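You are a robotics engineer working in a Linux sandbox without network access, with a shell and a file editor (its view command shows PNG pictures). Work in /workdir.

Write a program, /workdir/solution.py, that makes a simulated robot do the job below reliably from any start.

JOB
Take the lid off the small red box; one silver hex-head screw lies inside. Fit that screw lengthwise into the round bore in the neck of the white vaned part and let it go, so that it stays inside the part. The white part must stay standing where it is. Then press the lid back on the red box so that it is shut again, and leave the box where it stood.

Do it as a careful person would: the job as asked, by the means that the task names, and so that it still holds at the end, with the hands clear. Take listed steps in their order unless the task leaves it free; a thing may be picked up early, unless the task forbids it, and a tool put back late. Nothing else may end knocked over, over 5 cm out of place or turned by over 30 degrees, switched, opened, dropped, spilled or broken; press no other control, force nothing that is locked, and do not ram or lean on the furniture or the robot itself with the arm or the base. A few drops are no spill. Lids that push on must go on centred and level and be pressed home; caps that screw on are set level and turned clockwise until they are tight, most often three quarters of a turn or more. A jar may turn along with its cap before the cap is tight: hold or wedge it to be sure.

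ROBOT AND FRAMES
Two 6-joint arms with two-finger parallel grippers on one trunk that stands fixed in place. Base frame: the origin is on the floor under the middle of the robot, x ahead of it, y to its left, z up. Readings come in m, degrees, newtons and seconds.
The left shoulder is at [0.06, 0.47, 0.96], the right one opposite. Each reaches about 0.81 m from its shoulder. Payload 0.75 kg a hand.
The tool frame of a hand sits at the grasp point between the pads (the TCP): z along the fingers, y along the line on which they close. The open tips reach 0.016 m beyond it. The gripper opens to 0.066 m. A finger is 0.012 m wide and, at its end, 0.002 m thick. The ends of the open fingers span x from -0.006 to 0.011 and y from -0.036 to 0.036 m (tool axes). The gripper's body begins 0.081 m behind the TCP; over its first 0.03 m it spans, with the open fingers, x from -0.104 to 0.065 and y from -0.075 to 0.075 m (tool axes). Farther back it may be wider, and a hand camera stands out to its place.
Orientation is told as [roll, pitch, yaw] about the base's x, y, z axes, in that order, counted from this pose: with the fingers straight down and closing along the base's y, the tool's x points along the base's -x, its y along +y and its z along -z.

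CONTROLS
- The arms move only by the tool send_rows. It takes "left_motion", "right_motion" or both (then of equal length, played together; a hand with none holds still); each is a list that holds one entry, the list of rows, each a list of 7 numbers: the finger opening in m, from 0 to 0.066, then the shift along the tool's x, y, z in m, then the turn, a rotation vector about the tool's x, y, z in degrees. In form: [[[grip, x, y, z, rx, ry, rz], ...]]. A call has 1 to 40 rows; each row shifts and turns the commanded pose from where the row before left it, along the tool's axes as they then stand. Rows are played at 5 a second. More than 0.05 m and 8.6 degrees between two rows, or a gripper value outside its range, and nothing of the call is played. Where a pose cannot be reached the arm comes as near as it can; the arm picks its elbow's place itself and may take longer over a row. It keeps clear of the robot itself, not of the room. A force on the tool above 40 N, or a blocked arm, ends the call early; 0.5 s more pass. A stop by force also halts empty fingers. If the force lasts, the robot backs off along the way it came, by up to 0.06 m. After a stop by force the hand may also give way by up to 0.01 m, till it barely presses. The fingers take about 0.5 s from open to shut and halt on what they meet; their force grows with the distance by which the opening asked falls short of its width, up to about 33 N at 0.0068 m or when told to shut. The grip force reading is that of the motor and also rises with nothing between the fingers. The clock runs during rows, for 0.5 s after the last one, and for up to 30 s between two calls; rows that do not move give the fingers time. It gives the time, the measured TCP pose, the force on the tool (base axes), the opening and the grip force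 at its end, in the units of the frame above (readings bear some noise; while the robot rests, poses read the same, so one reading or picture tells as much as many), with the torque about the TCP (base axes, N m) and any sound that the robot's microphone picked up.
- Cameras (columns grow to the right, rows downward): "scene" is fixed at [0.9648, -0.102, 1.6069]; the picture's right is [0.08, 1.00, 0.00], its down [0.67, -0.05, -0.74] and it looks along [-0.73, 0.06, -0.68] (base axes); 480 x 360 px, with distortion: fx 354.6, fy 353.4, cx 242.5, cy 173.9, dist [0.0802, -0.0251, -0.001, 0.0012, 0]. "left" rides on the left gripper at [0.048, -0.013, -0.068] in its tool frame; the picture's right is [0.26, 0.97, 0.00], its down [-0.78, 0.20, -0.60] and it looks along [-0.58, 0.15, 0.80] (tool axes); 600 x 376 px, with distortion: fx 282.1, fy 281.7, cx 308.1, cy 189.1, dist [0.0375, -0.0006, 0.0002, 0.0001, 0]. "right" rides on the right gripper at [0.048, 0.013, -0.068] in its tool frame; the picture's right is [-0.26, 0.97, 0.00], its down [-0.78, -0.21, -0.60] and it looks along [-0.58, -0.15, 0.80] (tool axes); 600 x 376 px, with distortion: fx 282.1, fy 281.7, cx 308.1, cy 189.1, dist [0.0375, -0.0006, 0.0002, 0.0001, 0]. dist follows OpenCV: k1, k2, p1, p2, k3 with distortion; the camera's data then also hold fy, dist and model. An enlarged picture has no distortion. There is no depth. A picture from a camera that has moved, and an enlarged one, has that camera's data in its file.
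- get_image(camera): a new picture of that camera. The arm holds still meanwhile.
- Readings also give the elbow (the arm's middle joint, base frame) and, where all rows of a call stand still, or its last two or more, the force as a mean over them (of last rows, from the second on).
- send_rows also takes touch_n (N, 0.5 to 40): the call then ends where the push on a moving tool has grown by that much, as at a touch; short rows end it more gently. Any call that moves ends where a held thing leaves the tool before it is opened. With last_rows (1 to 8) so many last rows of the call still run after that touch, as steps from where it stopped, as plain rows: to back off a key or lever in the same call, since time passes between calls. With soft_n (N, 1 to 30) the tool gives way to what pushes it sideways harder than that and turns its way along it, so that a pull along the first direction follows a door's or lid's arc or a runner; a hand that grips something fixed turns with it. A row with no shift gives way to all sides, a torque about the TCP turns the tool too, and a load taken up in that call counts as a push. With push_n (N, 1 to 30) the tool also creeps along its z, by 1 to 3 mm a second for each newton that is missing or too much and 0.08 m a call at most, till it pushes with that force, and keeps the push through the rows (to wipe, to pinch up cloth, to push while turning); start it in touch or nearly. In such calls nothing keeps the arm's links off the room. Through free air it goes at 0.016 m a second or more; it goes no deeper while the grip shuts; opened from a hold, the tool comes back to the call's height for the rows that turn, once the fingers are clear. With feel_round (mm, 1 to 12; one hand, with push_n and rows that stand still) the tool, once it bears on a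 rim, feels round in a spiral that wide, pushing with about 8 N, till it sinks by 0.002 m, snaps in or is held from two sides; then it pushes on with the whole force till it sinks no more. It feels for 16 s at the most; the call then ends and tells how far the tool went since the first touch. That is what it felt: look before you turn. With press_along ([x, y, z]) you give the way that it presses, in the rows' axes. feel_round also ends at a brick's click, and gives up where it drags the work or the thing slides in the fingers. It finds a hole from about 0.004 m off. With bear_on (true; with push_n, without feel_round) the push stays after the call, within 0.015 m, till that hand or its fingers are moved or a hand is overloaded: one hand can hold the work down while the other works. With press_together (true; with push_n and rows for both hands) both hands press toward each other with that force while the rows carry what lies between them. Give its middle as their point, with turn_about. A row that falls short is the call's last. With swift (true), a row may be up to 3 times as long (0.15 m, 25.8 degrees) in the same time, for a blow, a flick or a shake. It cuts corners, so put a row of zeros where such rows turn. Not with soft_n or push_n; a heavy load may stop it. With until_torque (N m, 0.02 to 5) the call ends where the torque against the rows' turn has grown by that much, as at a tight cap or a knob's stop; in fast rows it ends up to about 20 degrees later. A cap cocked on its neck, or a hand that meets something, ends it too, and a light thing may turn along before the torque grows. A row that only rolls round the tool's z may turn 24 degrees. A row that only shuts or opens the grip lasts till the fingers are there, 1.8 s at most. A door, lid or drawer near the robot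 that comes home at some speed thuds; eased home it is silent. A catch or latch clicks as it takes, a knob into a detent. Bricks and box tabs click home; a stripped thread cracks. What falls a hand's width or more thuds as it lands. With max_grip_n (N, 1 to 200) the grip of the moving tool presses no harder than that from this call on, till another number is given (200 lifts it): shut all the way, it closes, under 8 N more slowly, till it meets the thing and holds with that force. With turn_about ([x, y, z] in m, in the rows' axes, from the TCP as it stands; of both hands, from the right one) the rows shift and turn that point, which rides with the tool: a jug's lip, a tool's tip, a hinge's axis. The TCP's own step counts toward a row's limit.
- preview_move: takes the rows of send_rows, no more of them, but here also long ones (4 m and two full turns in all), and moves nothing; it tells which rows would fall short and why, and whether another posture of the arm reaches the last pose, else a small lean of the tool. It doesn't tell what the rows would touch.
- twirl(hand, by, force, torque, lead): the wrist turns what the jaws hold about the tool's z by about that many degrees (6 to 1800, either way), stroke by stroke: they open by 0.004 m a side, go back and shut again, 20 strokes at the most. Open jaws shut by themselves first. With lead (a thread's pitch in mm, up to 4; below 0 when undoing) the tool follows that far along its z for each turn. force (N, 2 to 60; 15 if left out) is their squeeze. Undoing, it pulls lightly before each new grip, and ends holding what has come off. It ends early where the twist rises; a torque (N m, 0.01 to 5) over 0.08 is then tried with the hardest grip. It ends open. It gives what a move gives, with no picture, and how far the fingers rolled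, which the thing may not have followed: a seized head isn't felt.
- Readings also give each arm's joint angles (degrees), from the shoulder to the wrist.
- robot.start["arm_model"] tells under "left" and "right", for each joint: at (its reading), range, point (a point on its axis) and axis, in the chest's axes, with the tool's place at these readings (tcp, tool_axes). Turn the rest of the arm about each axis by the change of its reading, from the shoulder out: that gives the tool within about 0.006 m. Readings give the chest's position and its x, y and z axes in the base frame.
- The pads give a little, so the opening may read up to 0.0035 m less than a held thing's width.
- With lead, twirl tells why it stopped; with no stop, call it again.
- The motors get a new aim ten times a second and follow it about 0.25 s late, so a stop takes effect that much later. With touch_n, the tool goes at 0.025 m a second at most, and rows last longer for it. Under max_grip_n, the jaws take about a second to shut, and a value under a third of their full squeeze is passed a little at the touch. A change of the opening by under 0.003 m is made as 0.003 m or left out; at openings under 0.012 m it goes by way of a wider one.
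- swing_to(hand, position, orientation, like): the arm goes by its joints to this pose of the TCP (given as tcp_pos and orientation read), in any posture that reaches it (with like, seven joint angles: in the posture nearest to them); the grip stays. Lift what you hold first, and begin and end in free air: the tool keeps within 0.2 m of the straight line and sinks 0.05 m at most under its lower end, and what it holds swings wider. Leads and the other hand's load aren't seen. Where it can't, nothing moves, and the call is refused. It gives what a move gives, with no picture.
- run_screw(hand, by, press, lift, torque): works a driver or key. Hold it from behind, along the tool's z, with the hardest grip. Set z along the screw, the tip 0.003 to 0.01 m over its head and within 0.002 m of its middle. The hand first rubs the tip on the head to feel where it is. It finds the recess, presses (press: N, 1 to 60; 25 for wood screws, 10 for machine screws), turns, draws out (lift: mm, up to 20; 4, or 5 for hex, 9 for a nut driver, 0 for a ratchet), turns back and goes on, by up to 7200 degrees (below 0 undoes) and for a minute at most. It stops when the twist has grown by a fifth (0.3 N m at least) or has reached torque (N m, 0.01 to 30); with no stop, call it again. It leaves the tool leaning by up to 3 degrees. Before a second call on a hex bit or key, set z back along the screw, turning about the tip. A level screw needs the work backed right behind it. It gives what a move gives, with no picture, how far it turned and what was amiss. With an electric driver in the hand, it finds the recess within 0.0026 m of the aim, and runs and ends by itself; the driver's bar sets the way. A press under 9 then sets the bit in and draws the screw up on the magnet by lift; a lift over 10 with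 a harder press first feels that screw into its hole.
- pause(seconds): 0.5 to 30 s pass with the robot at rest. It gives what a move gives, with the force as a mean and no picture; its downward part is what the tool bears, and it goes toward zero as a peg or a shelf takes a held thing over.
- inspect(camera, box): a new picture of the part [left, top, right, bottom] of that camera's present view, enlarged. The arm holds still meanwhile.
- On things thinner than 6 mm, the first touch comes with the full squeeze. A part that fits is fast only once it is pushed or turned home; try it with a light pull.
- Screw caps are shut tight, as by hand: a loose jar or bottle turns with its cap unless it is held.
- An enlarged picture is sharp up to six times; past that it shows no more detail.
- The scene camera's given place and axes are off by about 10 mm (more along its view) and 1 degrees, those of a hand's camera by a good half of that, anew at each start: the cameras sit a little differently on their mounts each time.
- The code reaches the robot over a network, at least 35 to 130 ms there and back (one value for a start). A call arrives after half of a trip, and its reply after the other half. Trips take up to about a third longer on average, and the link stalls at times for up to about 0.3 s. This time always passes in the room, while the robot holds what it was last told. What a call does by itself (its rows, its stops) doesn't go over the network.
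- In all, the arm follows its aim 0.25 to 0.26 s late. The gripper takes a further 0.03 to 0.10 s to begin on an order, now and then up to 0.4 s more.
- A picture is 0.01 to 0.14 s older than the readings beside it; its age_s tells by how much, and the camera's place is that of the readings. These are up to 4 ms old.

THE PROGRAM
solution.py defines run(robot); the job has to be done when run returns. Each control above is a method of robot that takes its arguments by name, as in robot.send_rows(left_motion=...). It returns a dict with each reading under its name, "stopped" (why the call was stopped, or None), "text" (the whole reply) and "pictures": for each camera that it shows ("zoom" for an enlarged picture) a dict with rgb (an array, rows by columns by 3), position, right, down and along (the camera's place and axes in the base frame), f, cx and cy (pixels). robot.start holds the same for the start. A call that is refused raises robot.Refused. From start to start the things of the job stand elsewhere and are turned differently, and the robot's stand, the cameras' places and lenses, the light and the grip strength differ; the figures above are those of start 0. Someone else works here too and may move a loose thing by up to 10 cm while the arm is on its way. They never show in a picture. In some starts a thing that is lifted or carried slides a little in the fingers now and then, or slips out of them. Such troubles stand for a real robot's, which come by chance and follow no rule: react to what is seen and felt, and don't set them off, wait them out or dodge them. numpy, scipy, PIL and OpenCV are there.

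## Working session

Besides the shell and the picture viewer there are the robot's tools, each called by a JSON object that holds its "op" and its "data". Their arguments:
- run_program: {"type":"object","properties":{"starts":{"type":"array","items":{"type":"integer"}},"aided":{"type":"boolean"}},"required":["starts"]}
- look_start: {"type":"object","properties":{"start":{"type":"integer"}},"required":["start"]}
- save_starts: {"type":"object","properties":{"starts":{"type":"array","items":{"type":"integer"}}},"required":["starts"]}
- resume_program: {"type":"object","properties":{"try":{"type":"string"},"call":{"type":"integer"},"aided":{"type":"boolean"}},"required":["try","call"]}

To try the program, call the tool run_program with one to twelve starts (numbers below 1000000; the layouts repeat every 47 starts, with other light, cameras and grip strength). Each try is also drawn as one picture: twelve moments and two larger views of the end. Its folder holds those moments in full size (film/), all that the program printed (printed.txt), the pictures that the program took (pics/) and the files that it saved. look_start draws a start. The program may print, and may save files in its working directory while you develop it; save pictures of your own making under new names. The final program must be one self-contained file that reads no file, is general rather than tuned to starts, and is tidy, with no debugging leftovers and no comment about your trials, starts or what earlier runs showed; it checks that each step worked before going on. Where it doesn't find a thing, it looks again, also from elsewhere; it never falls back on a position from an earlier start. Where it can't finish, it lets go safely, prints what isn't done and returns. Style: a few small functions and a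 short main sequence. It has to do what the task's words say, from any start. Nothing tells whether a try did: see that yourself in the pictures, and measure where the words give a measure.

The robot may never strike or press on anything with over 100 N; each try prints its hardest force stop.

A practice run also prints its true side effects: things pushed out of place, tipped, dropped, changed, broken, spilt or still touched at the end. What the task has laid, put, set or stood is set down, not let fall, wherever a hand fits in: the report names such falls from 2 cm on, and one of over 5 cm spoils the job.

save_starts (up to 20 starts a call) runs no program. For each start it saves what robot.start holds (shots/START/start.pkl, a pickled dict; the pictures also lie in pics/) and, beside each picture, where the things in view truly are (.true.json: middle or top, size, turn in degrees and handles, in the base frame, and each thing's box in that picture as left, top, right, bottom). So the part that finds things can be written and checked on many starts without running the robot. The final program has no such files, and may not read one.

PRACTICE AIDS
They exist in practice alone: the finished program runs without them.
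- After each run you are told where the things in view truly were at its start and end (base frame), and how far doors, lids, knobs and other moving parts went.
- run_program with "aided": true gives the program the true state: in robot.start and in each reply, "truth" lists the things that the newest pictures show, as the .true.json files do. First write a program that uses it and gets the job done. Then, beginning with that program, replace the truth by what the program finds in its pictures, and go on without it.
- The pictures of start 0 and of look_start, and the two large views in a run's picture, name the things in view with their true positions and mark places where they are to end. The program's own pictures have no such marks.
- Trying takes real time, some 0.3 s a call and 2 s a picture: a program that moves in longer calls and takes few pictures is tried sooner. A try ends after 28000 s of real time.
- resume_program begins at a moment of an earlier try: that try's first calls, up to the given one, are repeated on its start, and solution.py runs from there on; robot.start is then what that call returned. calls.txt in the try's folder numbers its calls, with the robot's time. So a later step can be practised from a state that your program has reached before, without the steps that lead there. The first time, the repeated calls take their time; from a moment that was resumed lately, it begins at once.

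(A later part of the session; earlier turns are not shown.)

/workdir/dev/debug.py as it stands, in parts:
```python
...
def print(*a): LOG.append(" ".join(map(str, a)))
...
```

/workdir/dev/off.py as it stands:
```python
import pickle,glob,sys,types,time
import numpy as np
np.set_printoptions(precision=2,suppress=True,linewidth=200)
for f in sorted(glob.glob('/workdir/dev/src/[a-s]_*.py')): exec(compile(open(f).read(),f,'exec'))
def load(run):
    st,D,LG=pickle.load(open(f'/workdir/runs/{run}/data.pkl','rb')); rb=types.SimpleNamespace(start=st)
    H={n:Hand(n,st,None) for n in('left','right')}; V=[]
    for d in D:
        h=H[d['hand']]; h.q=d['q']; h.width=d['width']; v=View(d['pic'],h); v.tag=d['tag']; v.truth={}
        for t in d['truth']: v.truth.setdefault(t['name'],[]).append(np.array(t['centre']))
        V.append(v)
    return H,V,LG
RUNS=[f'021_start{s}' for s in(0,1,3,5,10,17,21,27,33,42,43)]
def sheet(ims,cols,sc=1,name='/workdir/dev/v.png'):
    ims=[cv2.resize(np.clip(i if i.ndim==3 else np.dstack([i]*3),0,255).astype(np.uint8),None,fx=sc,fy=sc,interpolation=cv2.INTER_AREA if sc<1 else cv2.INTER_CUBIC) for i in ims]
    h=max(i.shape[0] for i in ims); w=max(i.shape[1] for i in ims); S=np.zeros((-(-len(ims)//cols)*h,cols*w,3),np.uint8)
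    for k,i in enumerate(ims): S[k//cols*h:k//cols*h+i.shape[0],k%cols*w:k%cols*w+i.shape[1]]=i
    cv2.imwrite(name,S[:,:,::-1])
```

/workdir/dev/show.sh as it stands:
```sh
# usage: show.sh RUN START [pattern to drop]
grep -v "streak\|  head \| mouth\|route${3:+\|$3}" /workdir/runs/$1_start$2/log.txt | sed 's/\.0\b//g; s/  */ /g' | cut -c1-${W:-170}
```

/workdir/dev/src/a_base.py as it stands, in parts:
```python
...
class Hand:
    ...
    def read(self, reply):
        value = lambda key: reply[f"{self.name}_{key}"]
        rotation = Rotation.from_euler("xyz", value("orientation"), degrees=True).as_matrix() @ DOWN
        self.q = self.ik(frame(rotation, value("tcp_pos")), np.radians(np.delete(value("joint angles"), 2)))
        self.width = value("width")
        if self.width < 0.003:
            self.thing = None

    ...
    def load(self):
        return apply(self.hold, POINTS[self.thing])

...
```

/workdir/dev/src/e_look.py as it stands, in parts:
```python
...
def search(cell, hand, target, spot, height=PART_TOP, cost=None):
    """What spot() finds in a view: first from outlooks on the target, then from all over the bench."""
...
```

{"op": "run_program", "data": {"starts": [150,151,152,153,154,155,156,161,164,165], "aided": true}}

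```text
start 150: the program ran to its end; ended at 524 s after 306 calls; force stops 1, the hardest at 40 N; side effects: none; picture: runs/127_start150/film.png
truly, at the start (base frame, m): parts box middle [0.48, -0.099, 0.802], turned -90.0 degrees; calibration master middle [0.503, 0.1, 0.86], turned 89.0 degrees; parts box lid middle [0.48, -0.099, 0.835], turned -90.0 degrees; wing nut middle [0.42, 0.251, 0.79], turned -90.0 degrees
truly, at the end (base frame, m): parts box middle [0.478, -0.099, 0.802], turned -90.0 degrees; calibration master middle [0.503, 0.1, 0.86], turned 89.0 degrees; wing nut middle [0.42, 0.251, 0.79], turned -90.0 degrees; data plug middle [0.65, 0.426, 1.226], turned -120.0 degrees; green data cable middle [0.654, 0.491, 1.241]; trigger plug middle [0.659, 0.431, 1.268], turned -120.0 degrees; grey trigger cable middle [0.655, 0.482, 1.27]; parts box lid middle [0.478, -0.099, 0.835], turned -90.0 degrees
truly, parts that move: camera box data socket slides from 0 (shut) to 0 (open) mm: -0 at the start, -0 to -0 on the way, -0 at the end
put_lid_on: stopped in row 2 (right hand): the force on the tool passed its limit at 40 N (the readings are fr
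cpu 17 sim 523.9 calls 306 | B(478.0 -99.0 802.0 y-90 t0) L(478.0 -99.0 835.0 y-90 t0) S~(503.0 100.0 834.0 y-59 t94) W(503.0 100.0 860.0 y89 t0)

start 151: the program ran to its end; ended at 517 s after 285 calls; force stops 0; side effects: none; picture: runs/127_start151/film.png
truly, at the start (base frame, m): parts box middle [0.372, 0.0, 0.802], turned -90.0 degrees; calibration master middle [0.457, 0.15, 0.86], turned 33.0 degrees; parts box lid middle [0.372, 0.0, 0.835], turned -90.0 degrees; data plug middle [0.6, 0.326, 1.226], turned -120.0 degrees; camera box data socket middle [0.629, 0.309, 1.226], slid to -0.0 (shut 0.0, open 0.0); trigger plug middle [0.609, 0.331, 1.268], turned -120.0 degrees; wing nut middle [0.312, 0.35, 0.79], turned -90.0 degrees; green data cable middle [0.604, 0.391, 1.241]; camera box trigger socket middle [0.637, 0.315, 1.268], slid to 0.0 (shut 0.0, open 0.0); grey trigger cable middle [0.604, 0.382, 1.27]; swirler casting middle [0.62, 0.055, 0.86], turned -170.0 degrees; swirler casting middle [0.61, -0.085, 0.86], turned 170.0 degrees
truly, at the end (base frame, m): parts box middle [0.377, -0.004, 0.802], turned -90.0 degrees; calibration master middle [0.457, 0.15, 0.86], turned 33.0 degrees; data plug middle [0.6, 0.326, 1.226], turned -120.0 degrees; green data cable middle [0.604, 0.391, 1.241]; grey trigger cable middle [0.604, 0.382, 1.27]; trigger plug middle [0.609, 0.331, 1.268], turned -120.0 degrees; camera box data socket middle [0.629, 0.309, 1.226], slid to -0.0 (shut 0.0, open 0.0); camera box trigger socket middle [0.637, 0.315, 1.268], slid to 0.0 (shut 0.0, open 0.0)
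truly, parts that move: camera box data socket slides from 0 (shut) to 0 (open) mm: -0 at the start, -0 to -0 on the way, -0 at the end; camera box trigger socket slides from 0 (shut) to 0 (open) mm: 0 at the start, 0 to 0 on the way, 0 at the end
cpu 15 sim 516.9 calls 285 | B(377.0 -4.0 802.0 y-90 t0) L~(377.0 -4.0 835.0 y-91 t0) S~(459.0 149.0 834.0 y-65 t94) W(457.0 150.0 860.0 y33 t0)

start 152: the program ran to its end; ended at 437 s after 199 calls; force stops 0; side effects: none; picture: runs/127_start152/film.png
truly, at the start (base frame, m): parts box middle [0.43, -0.105, 0.802], turned -90.0 degrees; calibration master middle [0.378, 0.124, 0.86], turned -100.0 degrees; parts box lid middle [0.43, -0.105, 0.835], turned -90.0 degrees; wing nut middle [0.37, 0.245, 0.79], turned -90.0 degrees; data plug middle [0.6, 0.276, 1.226], turned -120.0 degrees; camera box data socket middle [0.629, 0.259, 1.226], slid to -0.0 (shut 0.0, open 0.0); trigger plug middle [0.609, 0.281, 1.268], turned -120.0 degrees; swirler casting middle [0.62, 0.005, 0.86], turned -170.0 degrees; camera box trigger socket middle [0.637, 0.265, 1.268], slid to 0.0 (shut 0.0, open 0.0); swirler casting middle [0.61, -0.135, 0.86], turned 170.0 degrees
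truly, at the end (base frame, m): parts box middle [0.43, -0.106, 0.802], turned -90.0 degrees; calibration master middle [0.378, 0.124, 0.86], turned -100.0 degrees; green data cable middle [0.604, 0.341, 1.241]; data plug middle [0.6, 0.276, 1.226], turned -120.0 degrees; grey trigger cable middle [0.604, 0.332, 1.27]; wing nut middle [0.37, 0.245, 0.79], turned -90.0 degrees; trigger plug middle [0.609, 0.281, 1.268], turned -120.0 degrees; camera box data socket middle [0.629, 0.259, 1.226], slid to -0.0 (shut 0.0, open 0.0); black link cable middle [0.657, 0.439, 1.161]; camera box trigger socket middle [0.637, 0.265, 1.268], slid to 0.0 (shut 0.0, open 0.0); parts box lid middle [0.43, -0.106, 0.835], turned -90.0 degrees
truly, parts that move: camera box data socket slides from 0 (shut) to 0 (open) mm: -0 at the start, -0 to -0 on the way, -0 at the end; camera box trigger socket slides from 0 (shut) to 0 (open) mm: 0 at the start, 0 to 0 on the way, 0 at the end
cpu 14 sim 436.8 calls 199 | B(430.0 -106.0 802.0 y-90 t0) L(430.0 -106.0 835.0 y-90 t0) S(379.0 121.0 834.0 y-57 t94) W(378.0 124.0 860.0 y-100 t0)

start 153: the program ran to its end; ended at 614 s after 396 calls; force stops 0; side effects: none; picture: runs/127_start153/film.png
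truly, at the start (base frame, m): parts box middle [0.48, -0.15, 0.802], turned -90.0 degrees; calibration master middle [0.442, 0.026, 0.86], turned 72.0 degrees; green data cable middle [0.654, 0.341, 1.241]; grey trigger cable middle [0.654, 0.332, 1.27]; trigger plug middle [0.659, 0.281, 1.268], turned -120.0 degrees; parts box lid middle [0.48, -0.15, 0.835], turned -90.0 degrees; spray can button middle [0.655, 0.665, 0.927], slid to -0.0 (shut 0.0, open 0.004); black scanner lead middle [0.762, 0.497, 0.937]; matting spray can middle [0.655, 0.665, 0.848], turned -90.0 degrees; wing nut middle [0.42, 0.2, 0.79], turned -90.0 degrees
truly, at the end (base frame, m): parts box middle [0.482, -0.15, 0.802], turned -89.0 degrees; calibration master middle [0.442, 0.026, 0.86], turned 72.0 degrees; wing nut middle [0.42, 0.2, 0.79], turned -90.0 degrees; green data cable middle [0.654, 0.341, 1.241]; parts box lid middle [0.482, -0.15, 0.835], turned -90.0 degrees; grey trigger cable middle [0.654, 0.332, 1.27]; trigger plug middle [0.659, 0.281, 1.268], turned -120.0 degrees
truly, parts that move: spray can button slides from 0 (shut) to 4 (open) mm: -0 at the start, -0 to -0 on the way, -0 at the end; camera box data socket slides from 0 (shut) to 0 (open) mm: -0 at the start, -0 to -0 on the way, -0 at the end
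take_lid_off: the lid did not come off
cpu 19 sim 613.5 calls 396 | B(482.0 -150.0 802.0 y-89 t0) L(482.0 -150.0 835.0 y-90 t0) S~(440.0 24.0 834.0 y-87 t94) W(442.0 26.0 860.0 y72 t0)

start 154: the program ran to its end; ended at 393 s after 203 calls; force stops 0; side effects: none; picture: runs/127_start154/film.png
truly, at the start (base frame, m): parts box middle [0.43, -0.134, 0.802], turned -90.0 degrees; calibration master middle [0.496, 0.136, 0.86], turned -8.0 degrees; parts box lid middle [0.43, -0.134, 0.835], turned -90.0 degrees; wing nut middle [0.37, 0.216, 0.79], turned -90.0 degrees; data plug middle [0.6, 0.276, 1.226], turned -120.0 degrees; trigger plug middle [0.609, 0.281, 1.268], turned -120.0 degrees; swirler casting middle [0.61, -0.135, 0.86], turned 170.0 degrees; green data cable middle [0.604, 0.341, 1.241]; grey trigger cable middle [0.604, 0.332, 1.27]; swirler casting middle [0.62, 0.005, 0.86], turned -170.0 degrees
truly, at the end (base frame, m): parts box middle [0.431, -0.133, 0.802], turned -90.0 degrees; calibration master middle [0.496, 0.136, 0.86], turned -8.0 degrees; green data cable middle [0.604, 0.341, 1.241]; data plug middle [0.6, 0.276, 1.226], turned -120.0 degrees; grey trigger cable middle [0.604, 0.332, 1.27]; wing nut middle [0.37, 0.216, 0.79], turned -90.0 degrees; trigger plug middle [0.609, 0.281, 1.268], turned -120.0 degrees; parts box lid middle [0.431, -0.133, 0.835], turned -91.0 degrees
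cpu 12 sim 393.2 calls 203 | B(431.0 -133.0 802.0 y-90 t0) L(431.0 -133.0 835.0 y-91 t0) S~(495.0 133.0 834.0 y-96 t94) W(496.0 136.0 860.0 y-8 t0)

start 155: the program ran to its end; ended at 431 s after 207 calls; force stops 0; side effects: none; picture: runs/127_start155/film.png
truly, at the start (base frame, m): parts box middle [0.43, -0.016, 0.802], turned -90.0 degrees; calibration master middle [0.494, 0.152, 0.86], turned 61.0 degrees; data plug middle [0.6, 0.226, 1.226], turned -120.0 degrees; parts box lid middle [0.43, -0.016, 0.835], turned -90.0 degrees; green data cable middle [0.604, 0.291, 1.241]; trigger plug middle [0.609, 0.231, 1.268], turned -120.0 degrees; camera box data socket middle [0.629, 0.209, 1.226], slid to -0.0 (shut 0.0, open 0.0); grey trigger cable middle [0.604, 0.282, 1.27]; wing nut middle [0.37, 0.334, 0.79], turned -90.0 degrees; swirler casting middle [0.62, -0.045, 0.86], turned -170.0 degrees; swirler casting middle [0.61, -0.185, 0.86], turned 170.0 degrees
truly, at the end (base frame, m): parts box middle [0.438, -0.017, 0.802], turned -91.0 degrees; calibration master middle [0.494, 0.152, 0.86], turned 61.0 degrees; wing nut middle [0.37, 0.334, 0.79], turned -90.0 degrees; green data cable middle [0.604, 0.291, 1.241]; data plug middle [0.6, 0.226, 1.226], turned -120.0 degrees; grey trigger cable middle [0.604, 0.282, 1.27]; trigger plug middle [0.609, 0.231, 1.268], turned -120.0 degrees; camera box data socket middle [0.629, 0.209, 1.226], slid to -0.0 (shut 0.0, open 0.0)
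truly, parts that move: camera box data socket slides from 0 (shut) to 0 (open) mm: -0 at the start, -0 to -0 on the way, -0 at the end
take_lid_off: the right hand has no clear way
cpu 17 sim 431.3 calls 207 | B(438.0 -17.0 802.0 y-91 t0) L~(438.0 -17.0 835.0 y-91 t0) S~(495.0 151.0 834.0 y-122 t94) W(494.0 152.0 860.0 y61 t0)

start 156: the program ran to its end; ended at 510 s after 311 calls; force stops 0; side effects: none; picture: runs/127_start156/film.png
truly, at the start (base frame, m): parts box middle [0.43, -0.094, 0.802], turned -90.0 degrees; calibration master middle [0.446, 0.051, 0.86], turned 53.0 degrees; parts box lid middle [0.43, -0.094, 0.835], turned -90.0 degrees; wing nut middle [0.37, 0.256, 0.79], turned -90.0 degrees; swirler casting middle [0.61, -0.085, 0.86], turned 170.0 degrees; swirler casting middle [0.62, 0.055, 0.86], turned -170.0 degrees
truly, at the end (base frame, m): parts box middle [0.427, -0.091, 0.802], turned -90.0 degrees; calibration master middle [0.446, 0.051, 0.86], turned 53.0 degrees; wing nut middle [0.37, 0.256, 0.79], turned -90.0 degrees; parts box lid middle [0.427, -0.091, 0.835], turned -90.0 degrees
take_lid_off: something has moved beside the white part
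cpu 17 sim 510.0 calls 311 | B(427.0 -91.0 802.0 y-90 t0) L(427.0 -91.0 835.0 y-90 t0) S~(448.0 50.0 834.0 y-37 t94) W(446.0 51.0 860.0 y53 t0)

start 161: the program ran to its end; ended at 470 s after 224 calls; force stops 0; side effects: none; picture: runs/127_start161/film.png
truly, at the start (base frame, m): parts box middle [0.38, -0.098, 0.802], turned -90.0 degrees; calibration master middle [0.377, 0.101, 0.86], turned 51.0 degrees; parts box lid middle [0.38, -0.098, 0.835], turned -90.0 degrees; swirler casting middle [0.56, -0.135, 0.86], turned 170.0 degrees; wing nut middle [0.32, 0.252, 0.79], turned -90.0 degrees; swirler casting middle [0.57, 0.005, 0.86], turned -170.0 degrees
truly, at the end (base frame, m): parts box middle [0.38, -0.097, 0.802], turned -91.0 degrees; calibration master middle [0.377, 0.101, 0.86], turned 51.0 degrees; parts box lid middle [0.38, -0.097, 0.835], turned -90.0 degrees
fit_screw: stopped in row 6 (right hand): the held thing left the tool; the commanded pose is now the measured
cpu 17 sim 470.1 calls 224 | B(380.0 -97.0 802.0 y-91 t0) L(380.0 -97.0 835.0 y-90 t0) S~(376.0 100.0 834.0 y-84 t94) W(377.0 101.0 860.0 y51 t0)

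start 164: the program ran to its end; ended at 432 s after 196 calls; force stops 0; side effects: none; picture: runs/127_start164/film.png
truly, at the start (base frame, m): parts box middle [0.448, -0.05, 0.802], turned -90.0 degrees; calibration master middle [0.475, 0.225, 0.86], turned 25.0 degrees; parts box lid middle [0.448, -0.05, 0.835], turned -90.0 degrees; wing nut middle [0.388, 0.3, 0.79], turned -90.0 degrees
truly, at the end (base frame, m): parts box middle [0.447, -0.05, 0.802], turned -90.0 degrees; calibration master middle [0.475, 0.225, 0.86], turned 25.0 degrees; wing nut middle [0.388, 0.3, 0.79], turned -90.0 degrees; green data cable middle [0.654, 0.341, 1.241]
truly, parts that move: camera box data socket slides from 0 (shut) to 0 (open) mm: -0 at the start, -0 to -0 on the way, -0 at the end
cpu 49 sim 432.0 calls 196 | B(447.0 -50.0 802.0 y-90 t0) L~(447.0 -50.0 835.0 y-90 t0) S~(476.0 224.0 834.0 y-125 t94) W(475.0 225.0 860.0 y25 t0)

start 165: the program ran to its end; ended at 864 s after 472 calls; force stops 0; side effects: none; picture: runs/127_start165/film.png
truly, at the start (base frame, m): parts box middle [0.43, -0.004, 0.802], turned -90.0 degrees; calibration master middle [0.42, 0.24, 0.86], turned -23.0 degrees; data plug middle [0.6, 0.276, 1.226], turned -120.0 degrees; parts box lid middle [0.43, -0.004, 0.835], turned -90.0 degrees; trigger plug middle [0.609, 0.281, 1.268], turned -120.0 degrees; green data cable middle [0.604, 0.341, 1.241]; grey trigger cable middle [0.604, 0.332, 1.27]; wing nut middle [0.37, 0.346, 0.79], turned -90.0 degrees; swirler casting middle [0.61, -0.135, 0.86], turned 170.0 degrees; swirler casting middle [0.62, 0.005, 0.86], turned -170.0 degrees
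truly, at the end (base frame, m): parts box middle [0.43, -0.005, 0.802], turned -91.0 degrees; calibration master middle [0.42, 0.24, 0.86], turned -23.0 degrees; green data cable middle [0.604, 0.341, 1.241]; data plug middle [0.6, 0.276, 1.226], turned -120.0 degrees; grey trigger cable middle [0.604, 0.332, 1.27]; trigger plug middle [0.609, 0.281, 1.268], turned -120.0 degrees
truly, parts that move: camera box data socket slides from 0 (shut) to 0 (open) mm: -0 at the start, -0 to -0 on the way, -0 at the end; camera box trigger socket slides from 0 (shut) to 0 (open) mm: 0 at the start, 0 to 0 on the way, 0 at the end
put_lid_on: the left hand has no clear way
put_lid_on: the left hand has no clear way
put_lid_on: the left hand has no clear way
put_lid_on: the left hand has no clear way
clear_hands: the left hand has no clear way
put_lid_on: the left hand has no clear way
put_lid_on: the left hand has no clear way
cpu 103 sim 864.1 calls 472 | B(430.0 -5.0 802.0 y-91 t0) L~(430.0 -5.0 835.0 y-90 t0) S~(418.0 241.0 834.0 y170 t94) W(420.0 240.0 860.0 y-23 t0)
```

```bash
cd /workdir; W=170 bash dev/show.sh 127 150 | sed -n '/done fit_screw/,$p' | head -50; echo; W=150 bash dev/show.sh 127 165 | sed -n '/laid lid/,$p' | head -90
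```

```text
195 done fit_screw B(458 -97 802 y-68 t0) L(592 -138 790 y-70 t0) S~(503 100 834 y-59 t94) W(503 100 860 y89 t0)
197 shutting right 12
207 located box right [-0.4 1. ] -0 [-0. 0. 0.1 0.1 0.1 0. ] ('off', array([1.1, 1.6]))
209 located lid right [3.9 2.5] 0.1 [-0. 0. -0.1 0.1 -0.2 0. ] ('off', array([4.1, 4.2]))
215 gripped lid 0.0487 B(458 -97 802 y-68 t0) L(591 -138 790 y-70 t0) S~(503 100 834 y-59 t94) W(503 100 860 y89 t0)
 TEXT 217 stopped in row 2 (right hand): the force on the tool passed its limit at 40 N (the readings are from after the stop); the commanded pose is now the measured one
put_lid_on: stopped in row 2 (right hand): the force on the tool passed its limit at 40 N (the readings are from after the stop); the commanded pose is now the measured o
217 B(458 -97 802 y-68 t0) L(590 -138 828 y-70 t1) S~(503 100 834 y-59 t94) W(503 100 860 y89 t0)
220 caution 0.6 there is no bare place for the lid
223 laid lid [120. -20.] B(458 -97 802 y-68 t0) L(577 -118 790 y-67 t0) S~(503 100 834 y-59 t94) W(503 100 860 y89 t0)
227 done clear_hands B(458 -97 802 y-68 t0) L~(578 -119 790 y-67 t0) S~(503 100 834 y-59 t94) W(503 100 860 y89 t0)
227 shutting right 12
237 located box right [-0.9 0.7] -0.4 [-0. 0. 0.1 0.4 0.1 0.1] ('off', array([0.2, 2.4]))
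251 located lid right [3.2 1.7] 0.4 [ 0. -0. -0.1 0.1 -0.3 0. ] ('off', array([4.3, 5.3]))
258 gripped lid 0.0487 B(458 -97 802 y-68 t0) L(576 -120 790 y-67 t0) S~(503 100 834 y-59 t94) W(503 100 860 y89 t0)
261 held lid [-2.1 -0. -1.2] [ 0.1 -0.4 0.3] [0.1 0.1 0.2]
264 landed [ 0.3 -0.1 -0.4] B(457 -98 802 y-68 t0) L(457 -97 837 y-68 t0) S~(503
 TEXT 267 heard: snap
267 pressed 14 [-0.8 -1.3 -1.6] B(456 -99 802 y-68 t0) L(456 -99 835 y-68 t0) S~(503
270 done put_lid_on B(456 -98 802 y-68 t0) L(456 -98 835 y-68 t0) S~(503 100 834 y-59 t94) W(503 100 860 y89 t0)
273 located box right [-0.8 -1.4] -0.1 [ 0. -0.1 0. -0. 0.2 -0. ] ('off', array([1.4, 1.9]))
274 carry right [23.4 -0.1] -22
284 located box right [ 0.2 -0. ] 0 [ 0. -0.1 0. -0.1 0.2 -0. ] ('off', array([1.7, 1.9]))
291 gripped lid 0.0487 B(455 -100 803 y-68 t0) L(455 -100 835 y-68 t0) S~(503 100 834 y-59 t94) W(503 100 860 y89 t0)
303 located box right [-1.4 -0. ] 0.1 [-0. -0.1 0. 0.2 0.2 0. ] ('off', array([1.5, 2.8]))
304 done put_box_back B(478 -99 802 y-90 t0) L(478 -99 835 y-90 t0) S~(503 100 834 y-59 t94) W(503 100 860 y89 t0)
306 done clear_hands B(478 -99 802 y-90 t0) L(478 -99 835 y-90 t0) S~(503 100 834 y-59 t94) W(503 100 860 y89 t0)
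cpu 17 sim 523.9 calls 306

 90 laid lid [140. 120.] B(437 5 802 y-90 t0) L(570 122 790 y-90 t0) S(437 17 793 y-88 t0) W(420 240 860 y-23 t0)
 93 done take_lid_off B(437 5 802 y-90 t0) L(570 122 790 y-90 t0) S(437 17 793 y-88 t0) W(420 240 860 y-23 t0)
105 screw True [-1. 12.] -0.4 B(437 5 802 y-90 t0) L(570 122 790 y-90 t0) S(437 17 793 y-88 t0) W(420 240 860 y-23 t0)
113 located box left [2.8 2.2] -0.3 [ 0.1 0.1 0. -0.5 -0.1 -0. ] ('off', array([4. , 5.3]))
120 at screw left -0.016787832848064156 -0.14 [ 1. -0.1 1.7] B(439 3 802 y-90 t0) L(570 122 790 y-90 t0) S(439 14 793 y-88 t0) W(420 240 860 y-23 t0)
122 gripped screw 0.0085 B(439 3 802 y-90 t0) L(570 122 790 y-90 t0) S(438 14 793 y-91 t1) W(420 240 860 y-23 t0)
132 over bore B(439 3 802 y-90 t0) L(570 122 790 y-90 t0) S(424 240 980 y-111 t91) W(420 240 860 y-23 t0)
134 in bore 0.0081 [ 0.2 0.3 -2.2] B(439 3 802 y-90 t0) L(570 122 790 y-90 t0) S(426 241 947 y-101 t90) W(420 240 860 y-23 t0)
 TEXT 136 heard: thud
136 released 0.0263 B(439 3 802 y-90 t0) L(570 122 790 y-90 t0) S(418 241 834 y170 t94) W(420 240 860 y-23 t0)
137 released 0 B(439 3 802 y-90 t0) L(570 122 790 y-90 t0) S(418 241 834 y170 t94) W(420 240 860 y-23 t0)
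141 clutter [6, 0, 0, 0]
141 done fit_screw B(439 3 802 y-90 t0) L(570 122 790 y-90 t0) S(418 241 834 y170 t94) W(420 240 860 y-23 t0)
142 shutting left 12
144 located box left [ 2.4 -5.6] 0.9 [-0. 0.2 -0.1 -0.2 -0.6 0.1] ('off', array([4.4, 1.7]))
163 located lid left [ 3.1 -0.6] -0.4 [ 0. -0.1 -0.2 -0.2 -0.3 0. ] ('off', array([3.5, 4.8]))
170 gripped lid 0.0488 B(439 3 802 y-90 t0) L(569 122 790 y-90 t0) S~(418 241 834 y170 t94) W(420 240 860 y-23 t0)
put_lid_on: the left hand has no clear way
171 B(439 3 802 y-90 t0) L(564 121 806 y-90 t0) S~(418 241 834 y170 t94) W(420 240 860 y-23 t0)
177 laid lid [120. 120.] B(439 3 802 y-90 t0) L(563 118 791 y-89 t1) S~(418 241 834 y170 t94) W(420 240 860 y-23 t0)
189 done clear_hands B(439 3 802 y-90 t0) L~(563 119 790 y-89 t0) S~(418 241 834 y170 t94) W(420 240 860 y-23 t0)
189 shutting left 12
191 located box left [0.6 0.4] -0.3 [ 0. 0.2 -0.1 -0.3 -0.6 0.1] ('off', array([5. , 2.1]))
212 located lid left [ 2.8 -0.8] -0 [ 0. -0.1 -0.2 -0.2 -0.3 0. ] ('off', array([3.2, 4.9]))
219 gripped lid 0.0488 B(439 3 802 y-90 t0) L(562 118 790 y-89 t0) S~(418 241 834 y170 t94) W(420 240 860 y-23 t0)
put_lid_on: the left hand has no clear way
220 B(439 3 802 y-90 t0) L(557 118 808 y-89 t0) S~(418 241 834 y170 t94) W(420 240 860 y-23 t0)
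226 laid lid [120. 120.] B(439 3 802 y-90 t0) L(563 119 791 y-89 t1) S~(418 241 834 y170 t94) W(420 240 860 y-23 t0)
238 done clear_hands B(439 3 802 y-90 t0) L~(563 119 790 y-89 t0) S~(418 241 834 y170 t94) W(420 240 860 y-23 t0)
238 shutting left 12
254 located box left [-0.2 0.7] 0 [ 0. 0.2 -0.1 -0.4 -0.5 0. ] ('off', array([4.7, 2.9]))
put_lid_on: the left hand has no clear way
256 B(439 3 802 y-90 t0) L(563 119 790 y-89 t0) S(418 241 834 y170 t94) W(420 240 860 y-23 t0)
259 done clear_hands B(439 3 802 y-90 t0) L~(563 119 790 y-89 t0) S(418 241 834 y170 t94) W(420 240 860 y-23 t0)
259 shutting left 12
261 located box left [-0.2 -0. ] -0 [-0. 0.2 -0.1 -0.3 -0.5 0. ] ('off', array([4.5, 2.8]))
281 located lid left [ 3.1 -1.2] 0.1 [ 0. -0.1 -0.2 -0.3 -0.3 -0. ] ('off', array([4.1, 4.9]))
288 gripped lid 0.0488 B(439 3 802 y-90 t0) L(562 116 790 y-89 t0) S~(418 241 834 y170 t94) W(420 240 860 y-23 t0)
put_lid_on: the left hand has no clear way
289 B(439 3 802 y-90 t0) L(557 116 807 y-89 t0) S~(418 241 834 y170 t94) W(420 240 860 y-23 t0)
295 laid lid [120. 120.] B(439 3 802 y-90 t0) L(561 119 790 y-89 t0) S~(418 241 834 y170 t94) W(420 240 860 y-23 t0)
clear_hands: the left hand has no clear way
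298 B(439 3 802 y-90 t0) L(561 119 790 y-89 t0) S~(418 241 834 y170 t94) W(420 240 860 y-23 t0)
309 done clear_hands B(439 3 802 y-90 t0) L~(561 119 790 y-89 t0) S~(418 241 834 y170 t94) W(420 240 860 y-23 t0)
309 shutting left 12
311 located box left [ 0. -0.4] 0 [-0. 0.2 -0.1 -0.3 -0.5 0. ] ('off', array([4.6, 2.5]))
337 located lid left [ 0.9 -1.7] 0.1 [-0. -0.1 -0.2 -0.3 -0.3 -0. ] ('off', array([3.5, 5.2]))
344 gripped lid 0.0488 B(439 3 802 y-90 t0) L(559 120 790 y-89 t0) S~(418 241 834 y170 t94) W(420 240 860 y-23 t0)
put_lid_on: the left hand has no clear way
345 B(439 3 802 y-90 t0) L(555 120 809 y-89 t0) S~(418 241 834 y170 t94) W(420 240 860 y-23 t0)
351 laid lid [120. 120.] B(439 3 802 y-90 t0) L(561 119 791 y-90 t1) S~(418 241 834 y170 t94) W(420 240 860 y-23 t0)
359 done clear_hands B(439 3 802 y-90 t0) L~(561 120 790 y-90 t0) S~(418 241 834 y170 t94) W(420 240 860 y-23 t0)
359 shutting left 12
363 located box left [0.3 0.2] -0 [ 0. 0.2 -0.1 -0.4 -0.5 0. ] ('off', array([4.9, 2.6]))
383 located lid left [ 0.6 -0.7] -0.1 [-0. -0.1 -0.2 -0.3 -0.3 -0. ] ('off', array([3.2, 4.8]))
390 gripped lid 0.0488 B(439 3 802 y-90 t0) L(561 119 790 y-90 t0) S~(418 241 834 y170 t94) W(420 240 860 y-23 t0)
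put_lid_on: the left hand has no clear way
391 B(439 3 802 y-90 t0) L(555 118 808 y-90 t0) S~(418 241 834 y170 t94) W(420 240 860 y-23 t0)
397 laid lid [120. 120.] B(439 3 802 y-90 t0) L(564 120 791 y-89 t0) S~(418 241 834 y170 t94) W(420 240 860 y-23 t0)
409 done clear_hands B(439 3 802 y-90 t0) L~(562 121 790 y-89 t0) S~(418 241 834 y170 t94) W(420 240 860 y-23 t0)
409 shutting left 12
411 located box left [-0.4 0.4] -0 [-0. 0.2 -0.1 -0.3 -0.4 0. ] ('off', array([4.4, 3.1]))
429 located lid left [1.9 0.1] 0.3 [ 0. -0.1 -0.1 -0.3 -0.2 -0. ] ('off', array([3.8, 4.8]))
436 gripped lid 0.0488 B(439 3 802 y-90 t0) L(559 121 790 y-89 t0) S~(418 241 834 y170 t94) W(420 240 860 y-23 t0)
439 held lid [-2.3 0. -2.6] [-0. -0.3 -0.1] [0.1 0.1 0.2]
442 landed [ 0.8 -0.1 -1.1] B(440 3 802 y-90 t0) L(440 2 836 y-89 t0) S~(418 241
 TEXT 443 heard: snap
443 pressed 14 [ 0.5 0.1 -2.3] B(440 3 802 y-90 t0) L(440 3 835 y-90 t0) S~(418 241
446 done put_lid_on B(440 3 802 y-90 t0) L(440 3 835 y-90 t0) S~(418 241 834 y170 t94) W(420 240 860 y-23 t0)
449 located box left [1.3 0.3] -0.1 [ 0. 0. -0.1 -0.4 -0.3 0. ] ('off', array([4.8, 3.4]))
450 carry left [-10.7 -7.1] 0
452 located box left [-0.6 0.6] -0.1 [-0. -0. -0. -0.3 -0.1 -0. ] ('off', array([4.2, 4. ]))
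459 gripped lid 0.0488 B(440 3 803 y-90 t0) L(440 3 836 y-90 t0) S~(418 241 834 y170 t94) W(420 240 860 y-23 t0)
469 located box right [-1.8 -1.5] -0 [-0. -0.1 -0.1 0.1 -0.1 0. ] ('off', array([2.2, 2.7]))
470 done put_box_back B(430 -5 802 y-91 t0) L~(430 -5 835 y-90 t0) S~(418 241 834 y170 t94) W(420 240 860 y-23 t0)
472 done clear_hands B(430 -5 802 y-91 t0) L~(430 -5 835 y-90 t0) S~(418 241 834 y170 t94) W(420 240 860 y-23 t0)
cpu 103 sim 864.1 calls 472
```

```bash
cd /workdir; W=110 bash dev/show.sh 127 153 | sed -n '1,/done take_lid/p' | head -100; echo;  W=150 bash dev/show.sh 127 155 | sed -n '1,/done take_lid/p' | grep -v " pry"
```

```text
 44 calibrated 10 0.78 [-1.3 -0.6 0.2 5. -0.1 -1.6] [-0.9 -0.3 0.4 0.5 1.3 -2.1]
 44 done survey B(480 -150 802 y-90 t0) L(480 -150 835 y-90 t0) W(442 26 860 y72 t0)
 44 carry right [0. 0.] 60
 56 located box right [-1.2 0.3] -0.1 [-0. -0. 0. 0.4 0.1 0. ] ('off', array([-1.8, -5. ]))
 61 gripped lid 0.0488 B(480 -151 803 y-90 t0) L(480 -151 836 y-90 t0) W(442 26 860 y72 t0)
 69 plan right [ 68.4 57.5 65.8 78.2 -36.3 -150.6] 70 0
 85 located box right [0.1 0.2] 0.4 [-0. -0. 0. 0.5 0.1 0. ] ('off', array([-2.5, -4.1]))
 92 gripped lid 0.0488 B(482 -152 803 y-30 t0) L(482 -152 835 y-30 t0) W(442 26 860 y72 t0)
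111 located box left [-0.6 -4.2] -0.5 [-0.1 -0.5 0.2 0.3 1.3 -0.1] ('off', array([-3. , -6.3]))
117 pry from B(484 -151 809 y-30 t0) L(484 -151 841 y-30 t0) W(442 26 860 y72 t0)
118 pry 5 0 4 [ 3.2 -2.5 4.6] B(484 -151 809 y-30 t0) L(484 -151 842 y-30 t0) W(44
119 pry 8 0 4 [ 7.5 -6.3 7.2] B(487 -154 809 y-30 t0) L(487 -154 842 y-30 t0) W(44
120 pry 9 0 4 [10.7 -8.8 9.8] B(489 -157 810 y-30 t1) L(489 -157 843 y-30 t1) W(44
121 pry 9 0 3 [ 13.1 -11.6 12.1] B(491 -159 810 y-30 t1) L(490 -159 843 y-30 t1) W(44
122 pry 9 14 0 [16.4 0.5 4. ] B(494 -160 811 y-30 t1) L(493 -160 844 y-30 t1) W(44
123 pry 9 -28 0 [ 22.6 -28.4 8.4] B(497 -165 811 y-30 t2) L(496 -165 844 y-30 t2) W(44
124 pry 9 14 0 [ 23.2 -16.5 -5. ] B(498 -165 812 y-30 t2) L(497 -165 844 y-30 t2) W(44
125 pry 9 0 -12 [ 28.1 -21.6 -4.5] B(501 -169 812 y-30 t2) L(500 -168 845 y-30 t2) W(44
126 pry 9 0 12 [ 28.3 -21.2 -4.8] B(501 -169 812 y-30 t2) L(500 -168 845 y-30 t2) W(44
126 drawing back B(501 -169 812 y-30 t2) L(500 -168 845 y-30 t2) W(44
128 drawn back B(483 -146 812 y-29 t1) L(483 -147 845 y-29 t1) W(44
130 settled [2. 3.7 9.8] B(485 -149 812 y-29 t1) L(484 -149 845 y-29 t1) W(44
134 pry from B(483 -153 803 y-30 t0) L(482 -153 835 y-30 t0) W(442 26 860 y72 t0)
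135 pry 5 0 4 [ 3.6 -0.5 2.2] B(483 -153 803 y-30 t0) L(483 -153 835 y-30 t0) W(44
136 pry 8 0 4 [ 5.8 -3.5 4.8] B(484 -155 803 y-30 t0) L(484 -155 835 y-30 t0) W(44
137 pry 9 0 4 [ 8.2 -5.4 6.5] B(486 -157 803 y-30 t0) L(486 -157 836 y-30 t0) W(44
138 pry 9 0 3 [10.7 -6.3 6.7] B(487 -159 803 y-30 t0) L(487 -159 836 y-30 t0) W(44
139 pry 9 14 0 [12.4 5.2 -2.5] B(489 -160 803 y-31 t1) L(488 -160 836 y-31 t1) W(44
140 pry 9 -28 0 [28.1 -7.8 7.1] B(498 -173 804 y-30 t1) L(498 -173 837 y-30 t1) W(44
141 pry 9 14 0 [21.5 -7.3 -8.9] B(494 -167 804 y-30 t1) L(494 -167 836 y-30 t1) W(44
142 pry 9 0 -12 [ 25.2 -14.4 -7.1] B(497 -170 804 y-31 t1) L(496 -170 837 y-31 t1) W(44
143 pry 9 0 12 [ 25.4 -12.8 -8.7] B(497 -170 804 y-31 t1) L(496 -170 837 y-31 t1) W(44
143 drawing back B(497 -170 804 y-31 t1) L(496 -170 837 y-31 t1) W(44
145 drawn back B(483 -154 802 y-30 t0) L(483 -154 835 y-30 t0) W(44
147 settled [ 0.9 -0.5 -0.2] B(483 -154 802 y-30 t0) L(483 -154 835 y-30 t0) W(44
152 pry from B(483 -152 811 y-30 t1) L(483 -152 844 y-30 t1) W(442 26 860 y72 t0)
153 pry 5 0 4 [ 3.4 -2.5 3.7] B(483 -152 811 y-30 t1) L(483 -152 844 y-30 t1) W(44
154 pry 8 0 4 [ 6.4 -6.3 5.4] B(486 -154 812 y-30 t1) L(485 -154 845 y-30 t1) W(44
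155 pry 9 0 4 [10.1 -8.7 8.8] B(488 -157 812 y-30 t1) L(488 -157 845 y-30 t1) W(44
156 pry 9 0 3 [ 12.7 -10.9 11.1] B(490 -159 813 y-30 t1) L(489 -159 846 y-30 t1) W(44
157 pry 9 14 0 [14.6 2.3 -0.1] B(491 -160 813 y-30 t1) L(490 -160 846 y-30 t1) W(44
158 pry 9 -28 0 [ 21.4 -28.8 7.9] B(496 -165 813 y-30 t2) L(495 -164 846 y-30 t2) W(44
159 pry 9 14 0 [ 21.1 -20.8 -0.2] B(496 -164 814 y-30 t2) L(495 -164 847 y-30 t2) W(44
160 pry 9 0 -12 [ 27.7 -22.2 0.2] B(500 -169 814 y-30 t3) L(499 -169 847 y-30 t2) W(44
161 pry 9 0 12 [ 28.2 -21.7 -0.2] B(501 -170 814 y-30 t3) L(499 -169 847 y-30 t3) W(44
161 drawing back B(501 -170 814 y-30 t3) L(499 -169 847 y-30 t3) W(44
163 drawn back B(482 -146 814 y-29 t1) L(481 -147 847 y-29 t1) W(44
165 settled [-1.2 5.7 11.5] B(482 -147 814 y-29 t1) L(481 -147 847 y-29 t1) W(44
take_lid_off: the lid did not come off
165 B(482 -147 814 y-29 t1) L(481 -147 847 y-29 t1) W(442 26 860 y72 t0)
178 done clear_hands B(482 -151 802 y-30 t0) L(482 -151 835 y-30 t0) W(442 26 860 y72 t0)
178 plan right [ 68.7 58.3 64.2 79.4 -36.1 -152. ] 70 0
192 located box right [0.8 5.7] 0.2 [-0.1 -0. 0. 0.5 0.1 -0. ] ('off', array([-2.7, -3.7]))
197 gripped lid 0.0488 B(481 -150 803 y-30 t0) L(481 -150 835 y-30 t0) W(442 26 860 y72 t0)
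230 located box left [-2.1 -1.4] -0.4 [-0.1 -0.4 0.3 0.2 1.3 -0.2] ('off', array([-3.8, -6.1]))
236 pry from B(481 -150 810 y-30 t0) L(481 -150 843 y-30 t0) W(442 26 860 y72 t0)
237 pry 5 0 4 [ 2.5 1.1 -1.2] B(482 -150 810 y-30 t0) L(482 -150 843 y-30 t0) W(44
238 pry 8 0 4 [ 8.4 -3.4 9.3] B(484 -152 811 y-30 t0) L(484 -152 844 y-30 t0) W(44
239 pry 9 0 4 [14.5 -5.7 19.1] B(489 -156 817 y-30 t1) L(489 -156 850 y-30 t1) W(44
240 pry 9 0 3 [17.8 -6.2 21.3] B(492 -158 819 y-30 t1) L(491 -158 852 y-30 t1) W(44
 TEXT 241 heard: pop
241 pry 9 14 0 [22.8 5.9 16.8] B(492 -158 802 y-31 t0) L(488 -153 852 y-30 t1) W(44
241 drawing back B(492 -158 802 y-31 t0) L(488 -153 852 y-30 t1) W(44
243 drawn back B(492 -158 802 y-31 t0) L(486 -150 853 y-30 t1) W(44
245 settled [ 3.6 0.1 16.3] B(492 -158 802 y-31 t0) L(485 -150 853 y-30 t1) W(44
246 lifted B(492 -158 802 y-31 t0) L(484 -149 880 y-30 t1) W(442 26 860 y72 t0)
254 laid lid [-80. -80.] B(492 -158 802 y-31 t0) L(415 -241 790 y-30 t0) S(490 -158 793 y-30 t0) W(442 26 860 
257 done take_lid_off B(492 -158 802 y-31 t0) L(415 -241 790 y-30 t0) S(490 -158 793 y-30 t0) W(442 26 860 y72

 48 calibrated 10 0.65 [-0.7 -0. 0.2 0.7 0.7 -0.5] [-1.1 -0.1 0.2 3. 0.3 -3.7]
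 48 done survey B(430 -16 802 y-90 t0) L~(430 -16 835 y-90 t0) W(494 152 860 y61 t0)
 48 plan left [ 28.2 41.3 101.8 -79.8 -57.3 128.9] 70 12
 60 located box left [ 2.9 -0.4] 0.3 [ 0. -0. -0.1 -0.2 -0.2 0. ] ('off', array([2.7, 1.7]))
 67 gripped lid 0.0488 B(433 -18 803 y-90 t0) L(433 -18 836 y-90 t0) W(494 152 860 y61 t0)
 70 located box right [-1. -0.8] 0 [-0. 0.7 -0.2 0.2 -0.4 -0.6] ('off', array([-1.3, 3.9]))
 TEXT 79 heard: pop
 79 drawing back B(439 -9 803 y-91 t0) L(439 -10 838 y-89 t1) W(494
 81 drawn back B(438 -11 802 y-91 t0) L(434 -17 840 y-90 t0) W(494.
 83 settled [1.1 1.5 2.2] B(438 -11 802 y-91 t0) L(434 -17 840 y-90 t0) W(494.
 84 lifted B(438 -11 802 y-91 t0) L(428 -19 870 y-90 t1) W(494 152 860 y61 t0)
take_lid_off: the right hand has no clear way
 84 B(438 -11 802 y-91 t0) L(428 -19 870 y-90 t1) W(494 152 860 y61 t0)
104 laid lid [-100. 140.] B(438 -11 802 y-91 t0) L(336 126 790 y-90 t0) S(439 4 793 y-91 t0) W(494 152 860 y61 t0)
108 done clear_hands B(438 -11 802 y-91 t0) L(336 126 790 y-90 t0) S(439 4 793 y-91 t0) W(494 152 860 y61 t0)
108 done take_lid_off B(438 -11 802 y-91 t0) L(336 126 790 y-90 t0) S(439 4 793 y-91 t0) W(494 152 860 y61 t0)
```

```bash
cd /workdir; cat > /tmp/p1.py <<'EOF'
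import glob,re,numpy as np
for f in sorted(glob.glob('/workdir/runs/12[2-7]_*/log.txt')):
    L=open(f).read().splitlines(); out=None
    plan=''
    for l in L:
        if ' plan ' in l: plan=re.sub(r'\.\d','',re.sub(r'\s+',' ',l.split('plan')[1]))
        m=re.search(r'L~?\((\S+) (\S+) (\S+)',l)
        if 'pry from' in l: z0=float(m[3]); out=[f.split('/')[3][4:].replace('start',''),'z%d'%(z0-835)]; pop=False
        elif out and 'heard: pop' in l: pop=True
        elif out and re.search(r'\d+ +pry ',l):
            v=np.array(re.search(r'\[(.*?)\]',l)[1].split(),float); out.append('%d/%d/%d%s'%(round(v[0]),round(v[2]),float(m[3])-z0,'*' if pop else ''))
        elif out and 'drawn back' in l: print(*out,'POP' if pop else '---',plan); out=None
EOF
python3 /tmp/p1.py
```

```text
104 z8 2/1/0 5/3/1 8/4/1 10/6/1 11/9/1 20/14/6 16/9/6 17/10/6 16/8/5 ---  left [ 33 38 109 -73. -56. 123. ] 70 12
104 z15 0/-3/0 4/-3/0 7/-1/0 8/0/0 10/3/0 18/6/3 16/5/3 17/4/2 17/4/2 ---  left [ 33 38 109 -73. -56. 123. ] 70 12
104 z18 0/-4/0 3/-4/0 6/-2/0 9/0/0 12/3/0 19/10/0 17/9/0 19/7/-1 19/7/-1 POP  left [ 33 38 109 -73. -56. 123. ] 70 12
108 z9 1/-1/0 5/1/1 12/6/2* POP  right [ 54 31 115 23 -30 -59] 62 12
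109 z9 -2/-2/0 1/0/1 5/4/2 9/8/2 14/10/3* POP  right [ 66 42. 96 56 -34 -105] 66 0
110 z5 1/2/1 3/3/1 5/4/2 13/7/5* POP  right [ 42. 40 100 -56 -36 -32] 66 0
111 z9 2/3/1 4/5/1 6/8/2 10/9/4* POP  right [ 37 53 71 81. 58 -49] 66 0
112 z7 1/-2/1 3/0/1 5/2/1 15/6/2* POP  left [ 36 45 91 -76 -50 134] 70 12
113 z6 2/3/0 4/5/1 9/8/1 10/9/3* POP  right [ 60. 47 83 16 -17 -81] 66 0
115 z7 0/-1/1 3/0/1 4/1/1 6/1/2 11/8/2 10/-5/2 14/4/2 14/-5/2 14/-5/2 ---  right [ 45 35 110 -47 -38 -41] 66 0
115 z11 0/-4/0 4/-1/0 7/1/1 10/2/1* POP  right [ 45 35 110 -47 -38 -41] 66 0
116 z4 3/2/0 6/5/0 10/8/2* POP  right [ 54. 56 65 -71 -19 -6] 66 0
119 z4 4/4/0 8/5/0 13/10/1* POP  right [ 73 57 65 62 -24 -142] 70 0
120 z8 0/-2/0 3/0/0 6/3/1 9/6/1 14/10/1* POP  right [ 62 44 94 21 -30 -104] 70 0
121 z7 4/2/1 8/5/1 10/6/2 13/8/2 19/11/4* POP  right [ 58 41 102. 28 -35 72] 70 0
122 z8 2/-2/0 12/3/1* POP  left [ 33 45 92 -79. -53 134] 70 0
123 z11 3/0/0 6/2/0 9/3/0 14/6/1* POP  right [ 44 38 108 -37 -41 -69] 70 0
124 z7 3/2/1 8/4/1 10/6/2 12/8/3* POP  right [ 55 40 99 -2 -26 -66] 66 0
125 z8 0/-1/1 5/3/1 11/7/2* POP  right [ 53 30 117 20 -31 -56] 62 12
126 z6 0/0/0 4/2/0 6/3/1 8/4/1* POP  right [ 61 38 101 15 -22. -56] 62 0
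127 z5 2/3/1 4/7/1 7/10/1 8/12/1 11/12/3* POP  right [ 71 58 59 74 -14 -136. ] 66 0
128 z7 3/2/0 5/4/1 7/6/1 10/9/3* POP  right [ 57 45. 89 8 -20 -74] 66 0
129 z7 3/3/1 4/3/1 6/6/1 14/9/3* POP  right [ 54 45 91 -13 -28 -80] 70 12
130 z9 3/4/0 8/10/2 13/18/9 14/19/10 20/20/11 19/20/12 24/20/12* POP  right [ 55 45 85 44 -16 -82] 62 0
131 z8 0/-4/1 3/-1/1 7/1/2 11/5/2 15/7/3 22/17/7* POP  right [ 60 39 105 17 -36 -100] 70 0
132 z8 1/-1/1 11/4/1* POP  left [ 42 42 98 -66 -47 127] 70 0
133 z6 -1/-3/1 3/2/1 7/8/3 11/13/7 15/14/8 13/15/9 16/15/9 20/12/9* POP  right [ 65 45 84 63 -22 -95] 62 0
134 z8 2/2/0 8/8/1 14/14/5* POP  right [ 56 37 102 33 -24 -68] 62 0
135 z10 0/-3/0 4/-2/0* POP  left [ 35 45 91 -78 -52. 134] 70 0
136 z4 2/5/1 5/9/1 7/13/5 10/17/9 14/21/12 14/21/13 16/21/13 19/18/13* POP  right [ 63 56 68 27 -16 66] 70 12
138 z5 4/3/1* POP  right [ 67 42 99 9 -32 -96] 70 12
139 z8 3/3/0 8/4/0 10/7/1* POP  right [ 66 58. 59 -82. 21. 48. ] 62 0
140 z6 3/3/0 6/6/0 8/8/1 9/8/1* POP  right [ 65 52 73 52 -18. 22] 66 12
141 z8 1/0/0 3/1/1 11/4/1* POP  left [ 37 47. 88 -77 -50 136] 70 0
137 z5 2/0/0 5/7/0 10/14/5 13/16/7 17/12/8* POP  right [ 74 55 69 67 -30 -143] 70 0
140 z7 2/1/0 6/3/1 10/7/1 16/12/3* POP  right [ 52 40 103 -28. -36 -72] 70 0
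142 z7 2/1/0 6/5/0* POP  right [ 56 38 101 -12 -21 -36] 62 0
143 z5 2/2/1 4/5/1 6/7/1 13/10/3* POP  left [ 40 49 82 -76 -46 139] 70 0
144 z7 2/1/0 4/4/0 7/4/2* POP  right [ 55 57 62 -73 -17 -3. ] 66 0
145 z7 1/-2/1 4/-1/1 8/2/1 10/3/2 15/11/4 12/8/5* POP  right [ 41 35 111. -50. -40 -40] 66 0
146 z9 1/-1/0 10/5/1* POP  left [ 41 53 75 -81 -46 145] 70 0
147 z9 0/-2/1 5/2/1 11/7/2 18/12/7* POP  right [ 56 33 114 21 -35 55] 66 0
148 z6 2/2/1 4/4/1 9/8/1* POP  right [ 61 55 70 -3 -15 -87] 70 12
149 z5 2/3/1 6/7/1 12/12/6* POP  right [ 46 41 93 -62 -28 -0] 62 0
150 z6 1/-2/1 6/4/1 12/10/6* POP  right [ 58. 41 94 41 -22 -76] 62 12
151 z5 5/-1/1* POP  left [ 33 37 110 -71 -55 122] 70 12
152 z7 0/-1/0 3/2/1 7/6/1 10/10/2 15/11/5* POP  right [ 66 43 93 59 -34. -108] 66 0
153 z6 3/5/1 8/7/1 11/10/2 13/12/2 16/4/3 23/8/3 23/-5/3 28/-4/4 28/-5/4 ---  right [ 68 57 65 78 -36 -150] 70 0
153 z0 4/2/0 6/5/0 8/6/1 11/7/1 12/-2/1 28/7/2 22/-9/1 25/-7/2 25/-9/2 ---  right [ 68 57 65 78 -36 -150] 70 0
153 z9 3/4/0 6/5/1 10/9/1 13/11/2 15/0/2 21/8/2 21/0/3 28/0/3 28/0/3 ---  right [ 68 57 65 78 -36 -150] 70 0
153 z8 2/-1/0 8/9/1 14/19/7 18/21/9 23/17/9* POP  right [ 68 58 64 79 -36 -152. ] 70 0
154 z8 2/3/1 5/6/1 7/8/2 12/10/3* POP  right [ 47 47 84 -61 -29 113] 66 0
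155 z4 2/-1/0 5/0/-1 10/3/-1* POP  left [ 28 41 101 -79 -57 128] 70 12
156 z7 0/0/0 3/3/1 7/6/1 11/11/2 15/12/3* POP  right [ 66 41 96 57 -34 -106. ] 66 0
161 z5 2/1/0 9/7/1* POP  right [ 67 42 99 8 -31 -95] 70 12
164 z9 1/-2/1 5/0/1 8/1/1* POP  right [ 45 31 115 -30 -31 -27. ] 62 0
165 z9 1/1/1 4/2/1 13/4/2* POP  left [ 29 42 99. -80 -56 130] 70 12
```

```bash
cd /workdir; ls -t dev/*.py | head -20; cat $(ls -t dev/res*.py 2>/dev/null | head -1) | head -60; cat > /tmp/s1.py <<'EOF'
exec(open('/workdir/dev/reg.py').read().split("def cases")[0])
S,free,tall=pickle.load(open('/workdir/runs/127_start150/states.pkl','rb'))
for n in range(213,220): print(n,S[n]['call'],np.degrees(S[n]['hands'][1]['q']))
EOF
python3 /tmp/s1.py; sed -n 214,220p runs/127_start150/calls.txt | cut -c1-400
```

```text
dev/reg.py
dev/sum.py
dev/debug.py
dev/t.py
dev/p2.py
dev/x3.py
dev/mkres.py
dev/p3.py
dev/ev.py
dev/h.py
dev/t1.py
dev/x2.py
dev/t2.py
dev/o7.py
dev/o6.py
dev/o5.py
dev/o4.py
dev/o3.py
dev/o2.py
dev/o1.py
213 send_rows [33.09 64.34 32.77 -3.99 72.02 13.25]
214 send_rows [33.12 64.92 32.11 -4.41 72.94 13.77]
215 send_rows [33.19 65.1  30.23 -4.47 74.46 13.93]
216 send_rows [33.18 64.42 31.72 -4.56 73.25 13.93]
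217 send_rows [33.45 61.75 33.05 -4.38 74.56 14.04]
218 swing_to [33.34 60.15 33.05 -4.83 75.03 13.96]
219 swing_to [33.35 60.05 33.29 -4.55 74.83 14.01]
214 382.5 s send_rows
215 384.1 s send_rows
216 385.3 s send_rows
217 386.4 s send_rows
218 387.2 s swing_to
219 388.1 s swing_to
220 389.5 s send_rows
```

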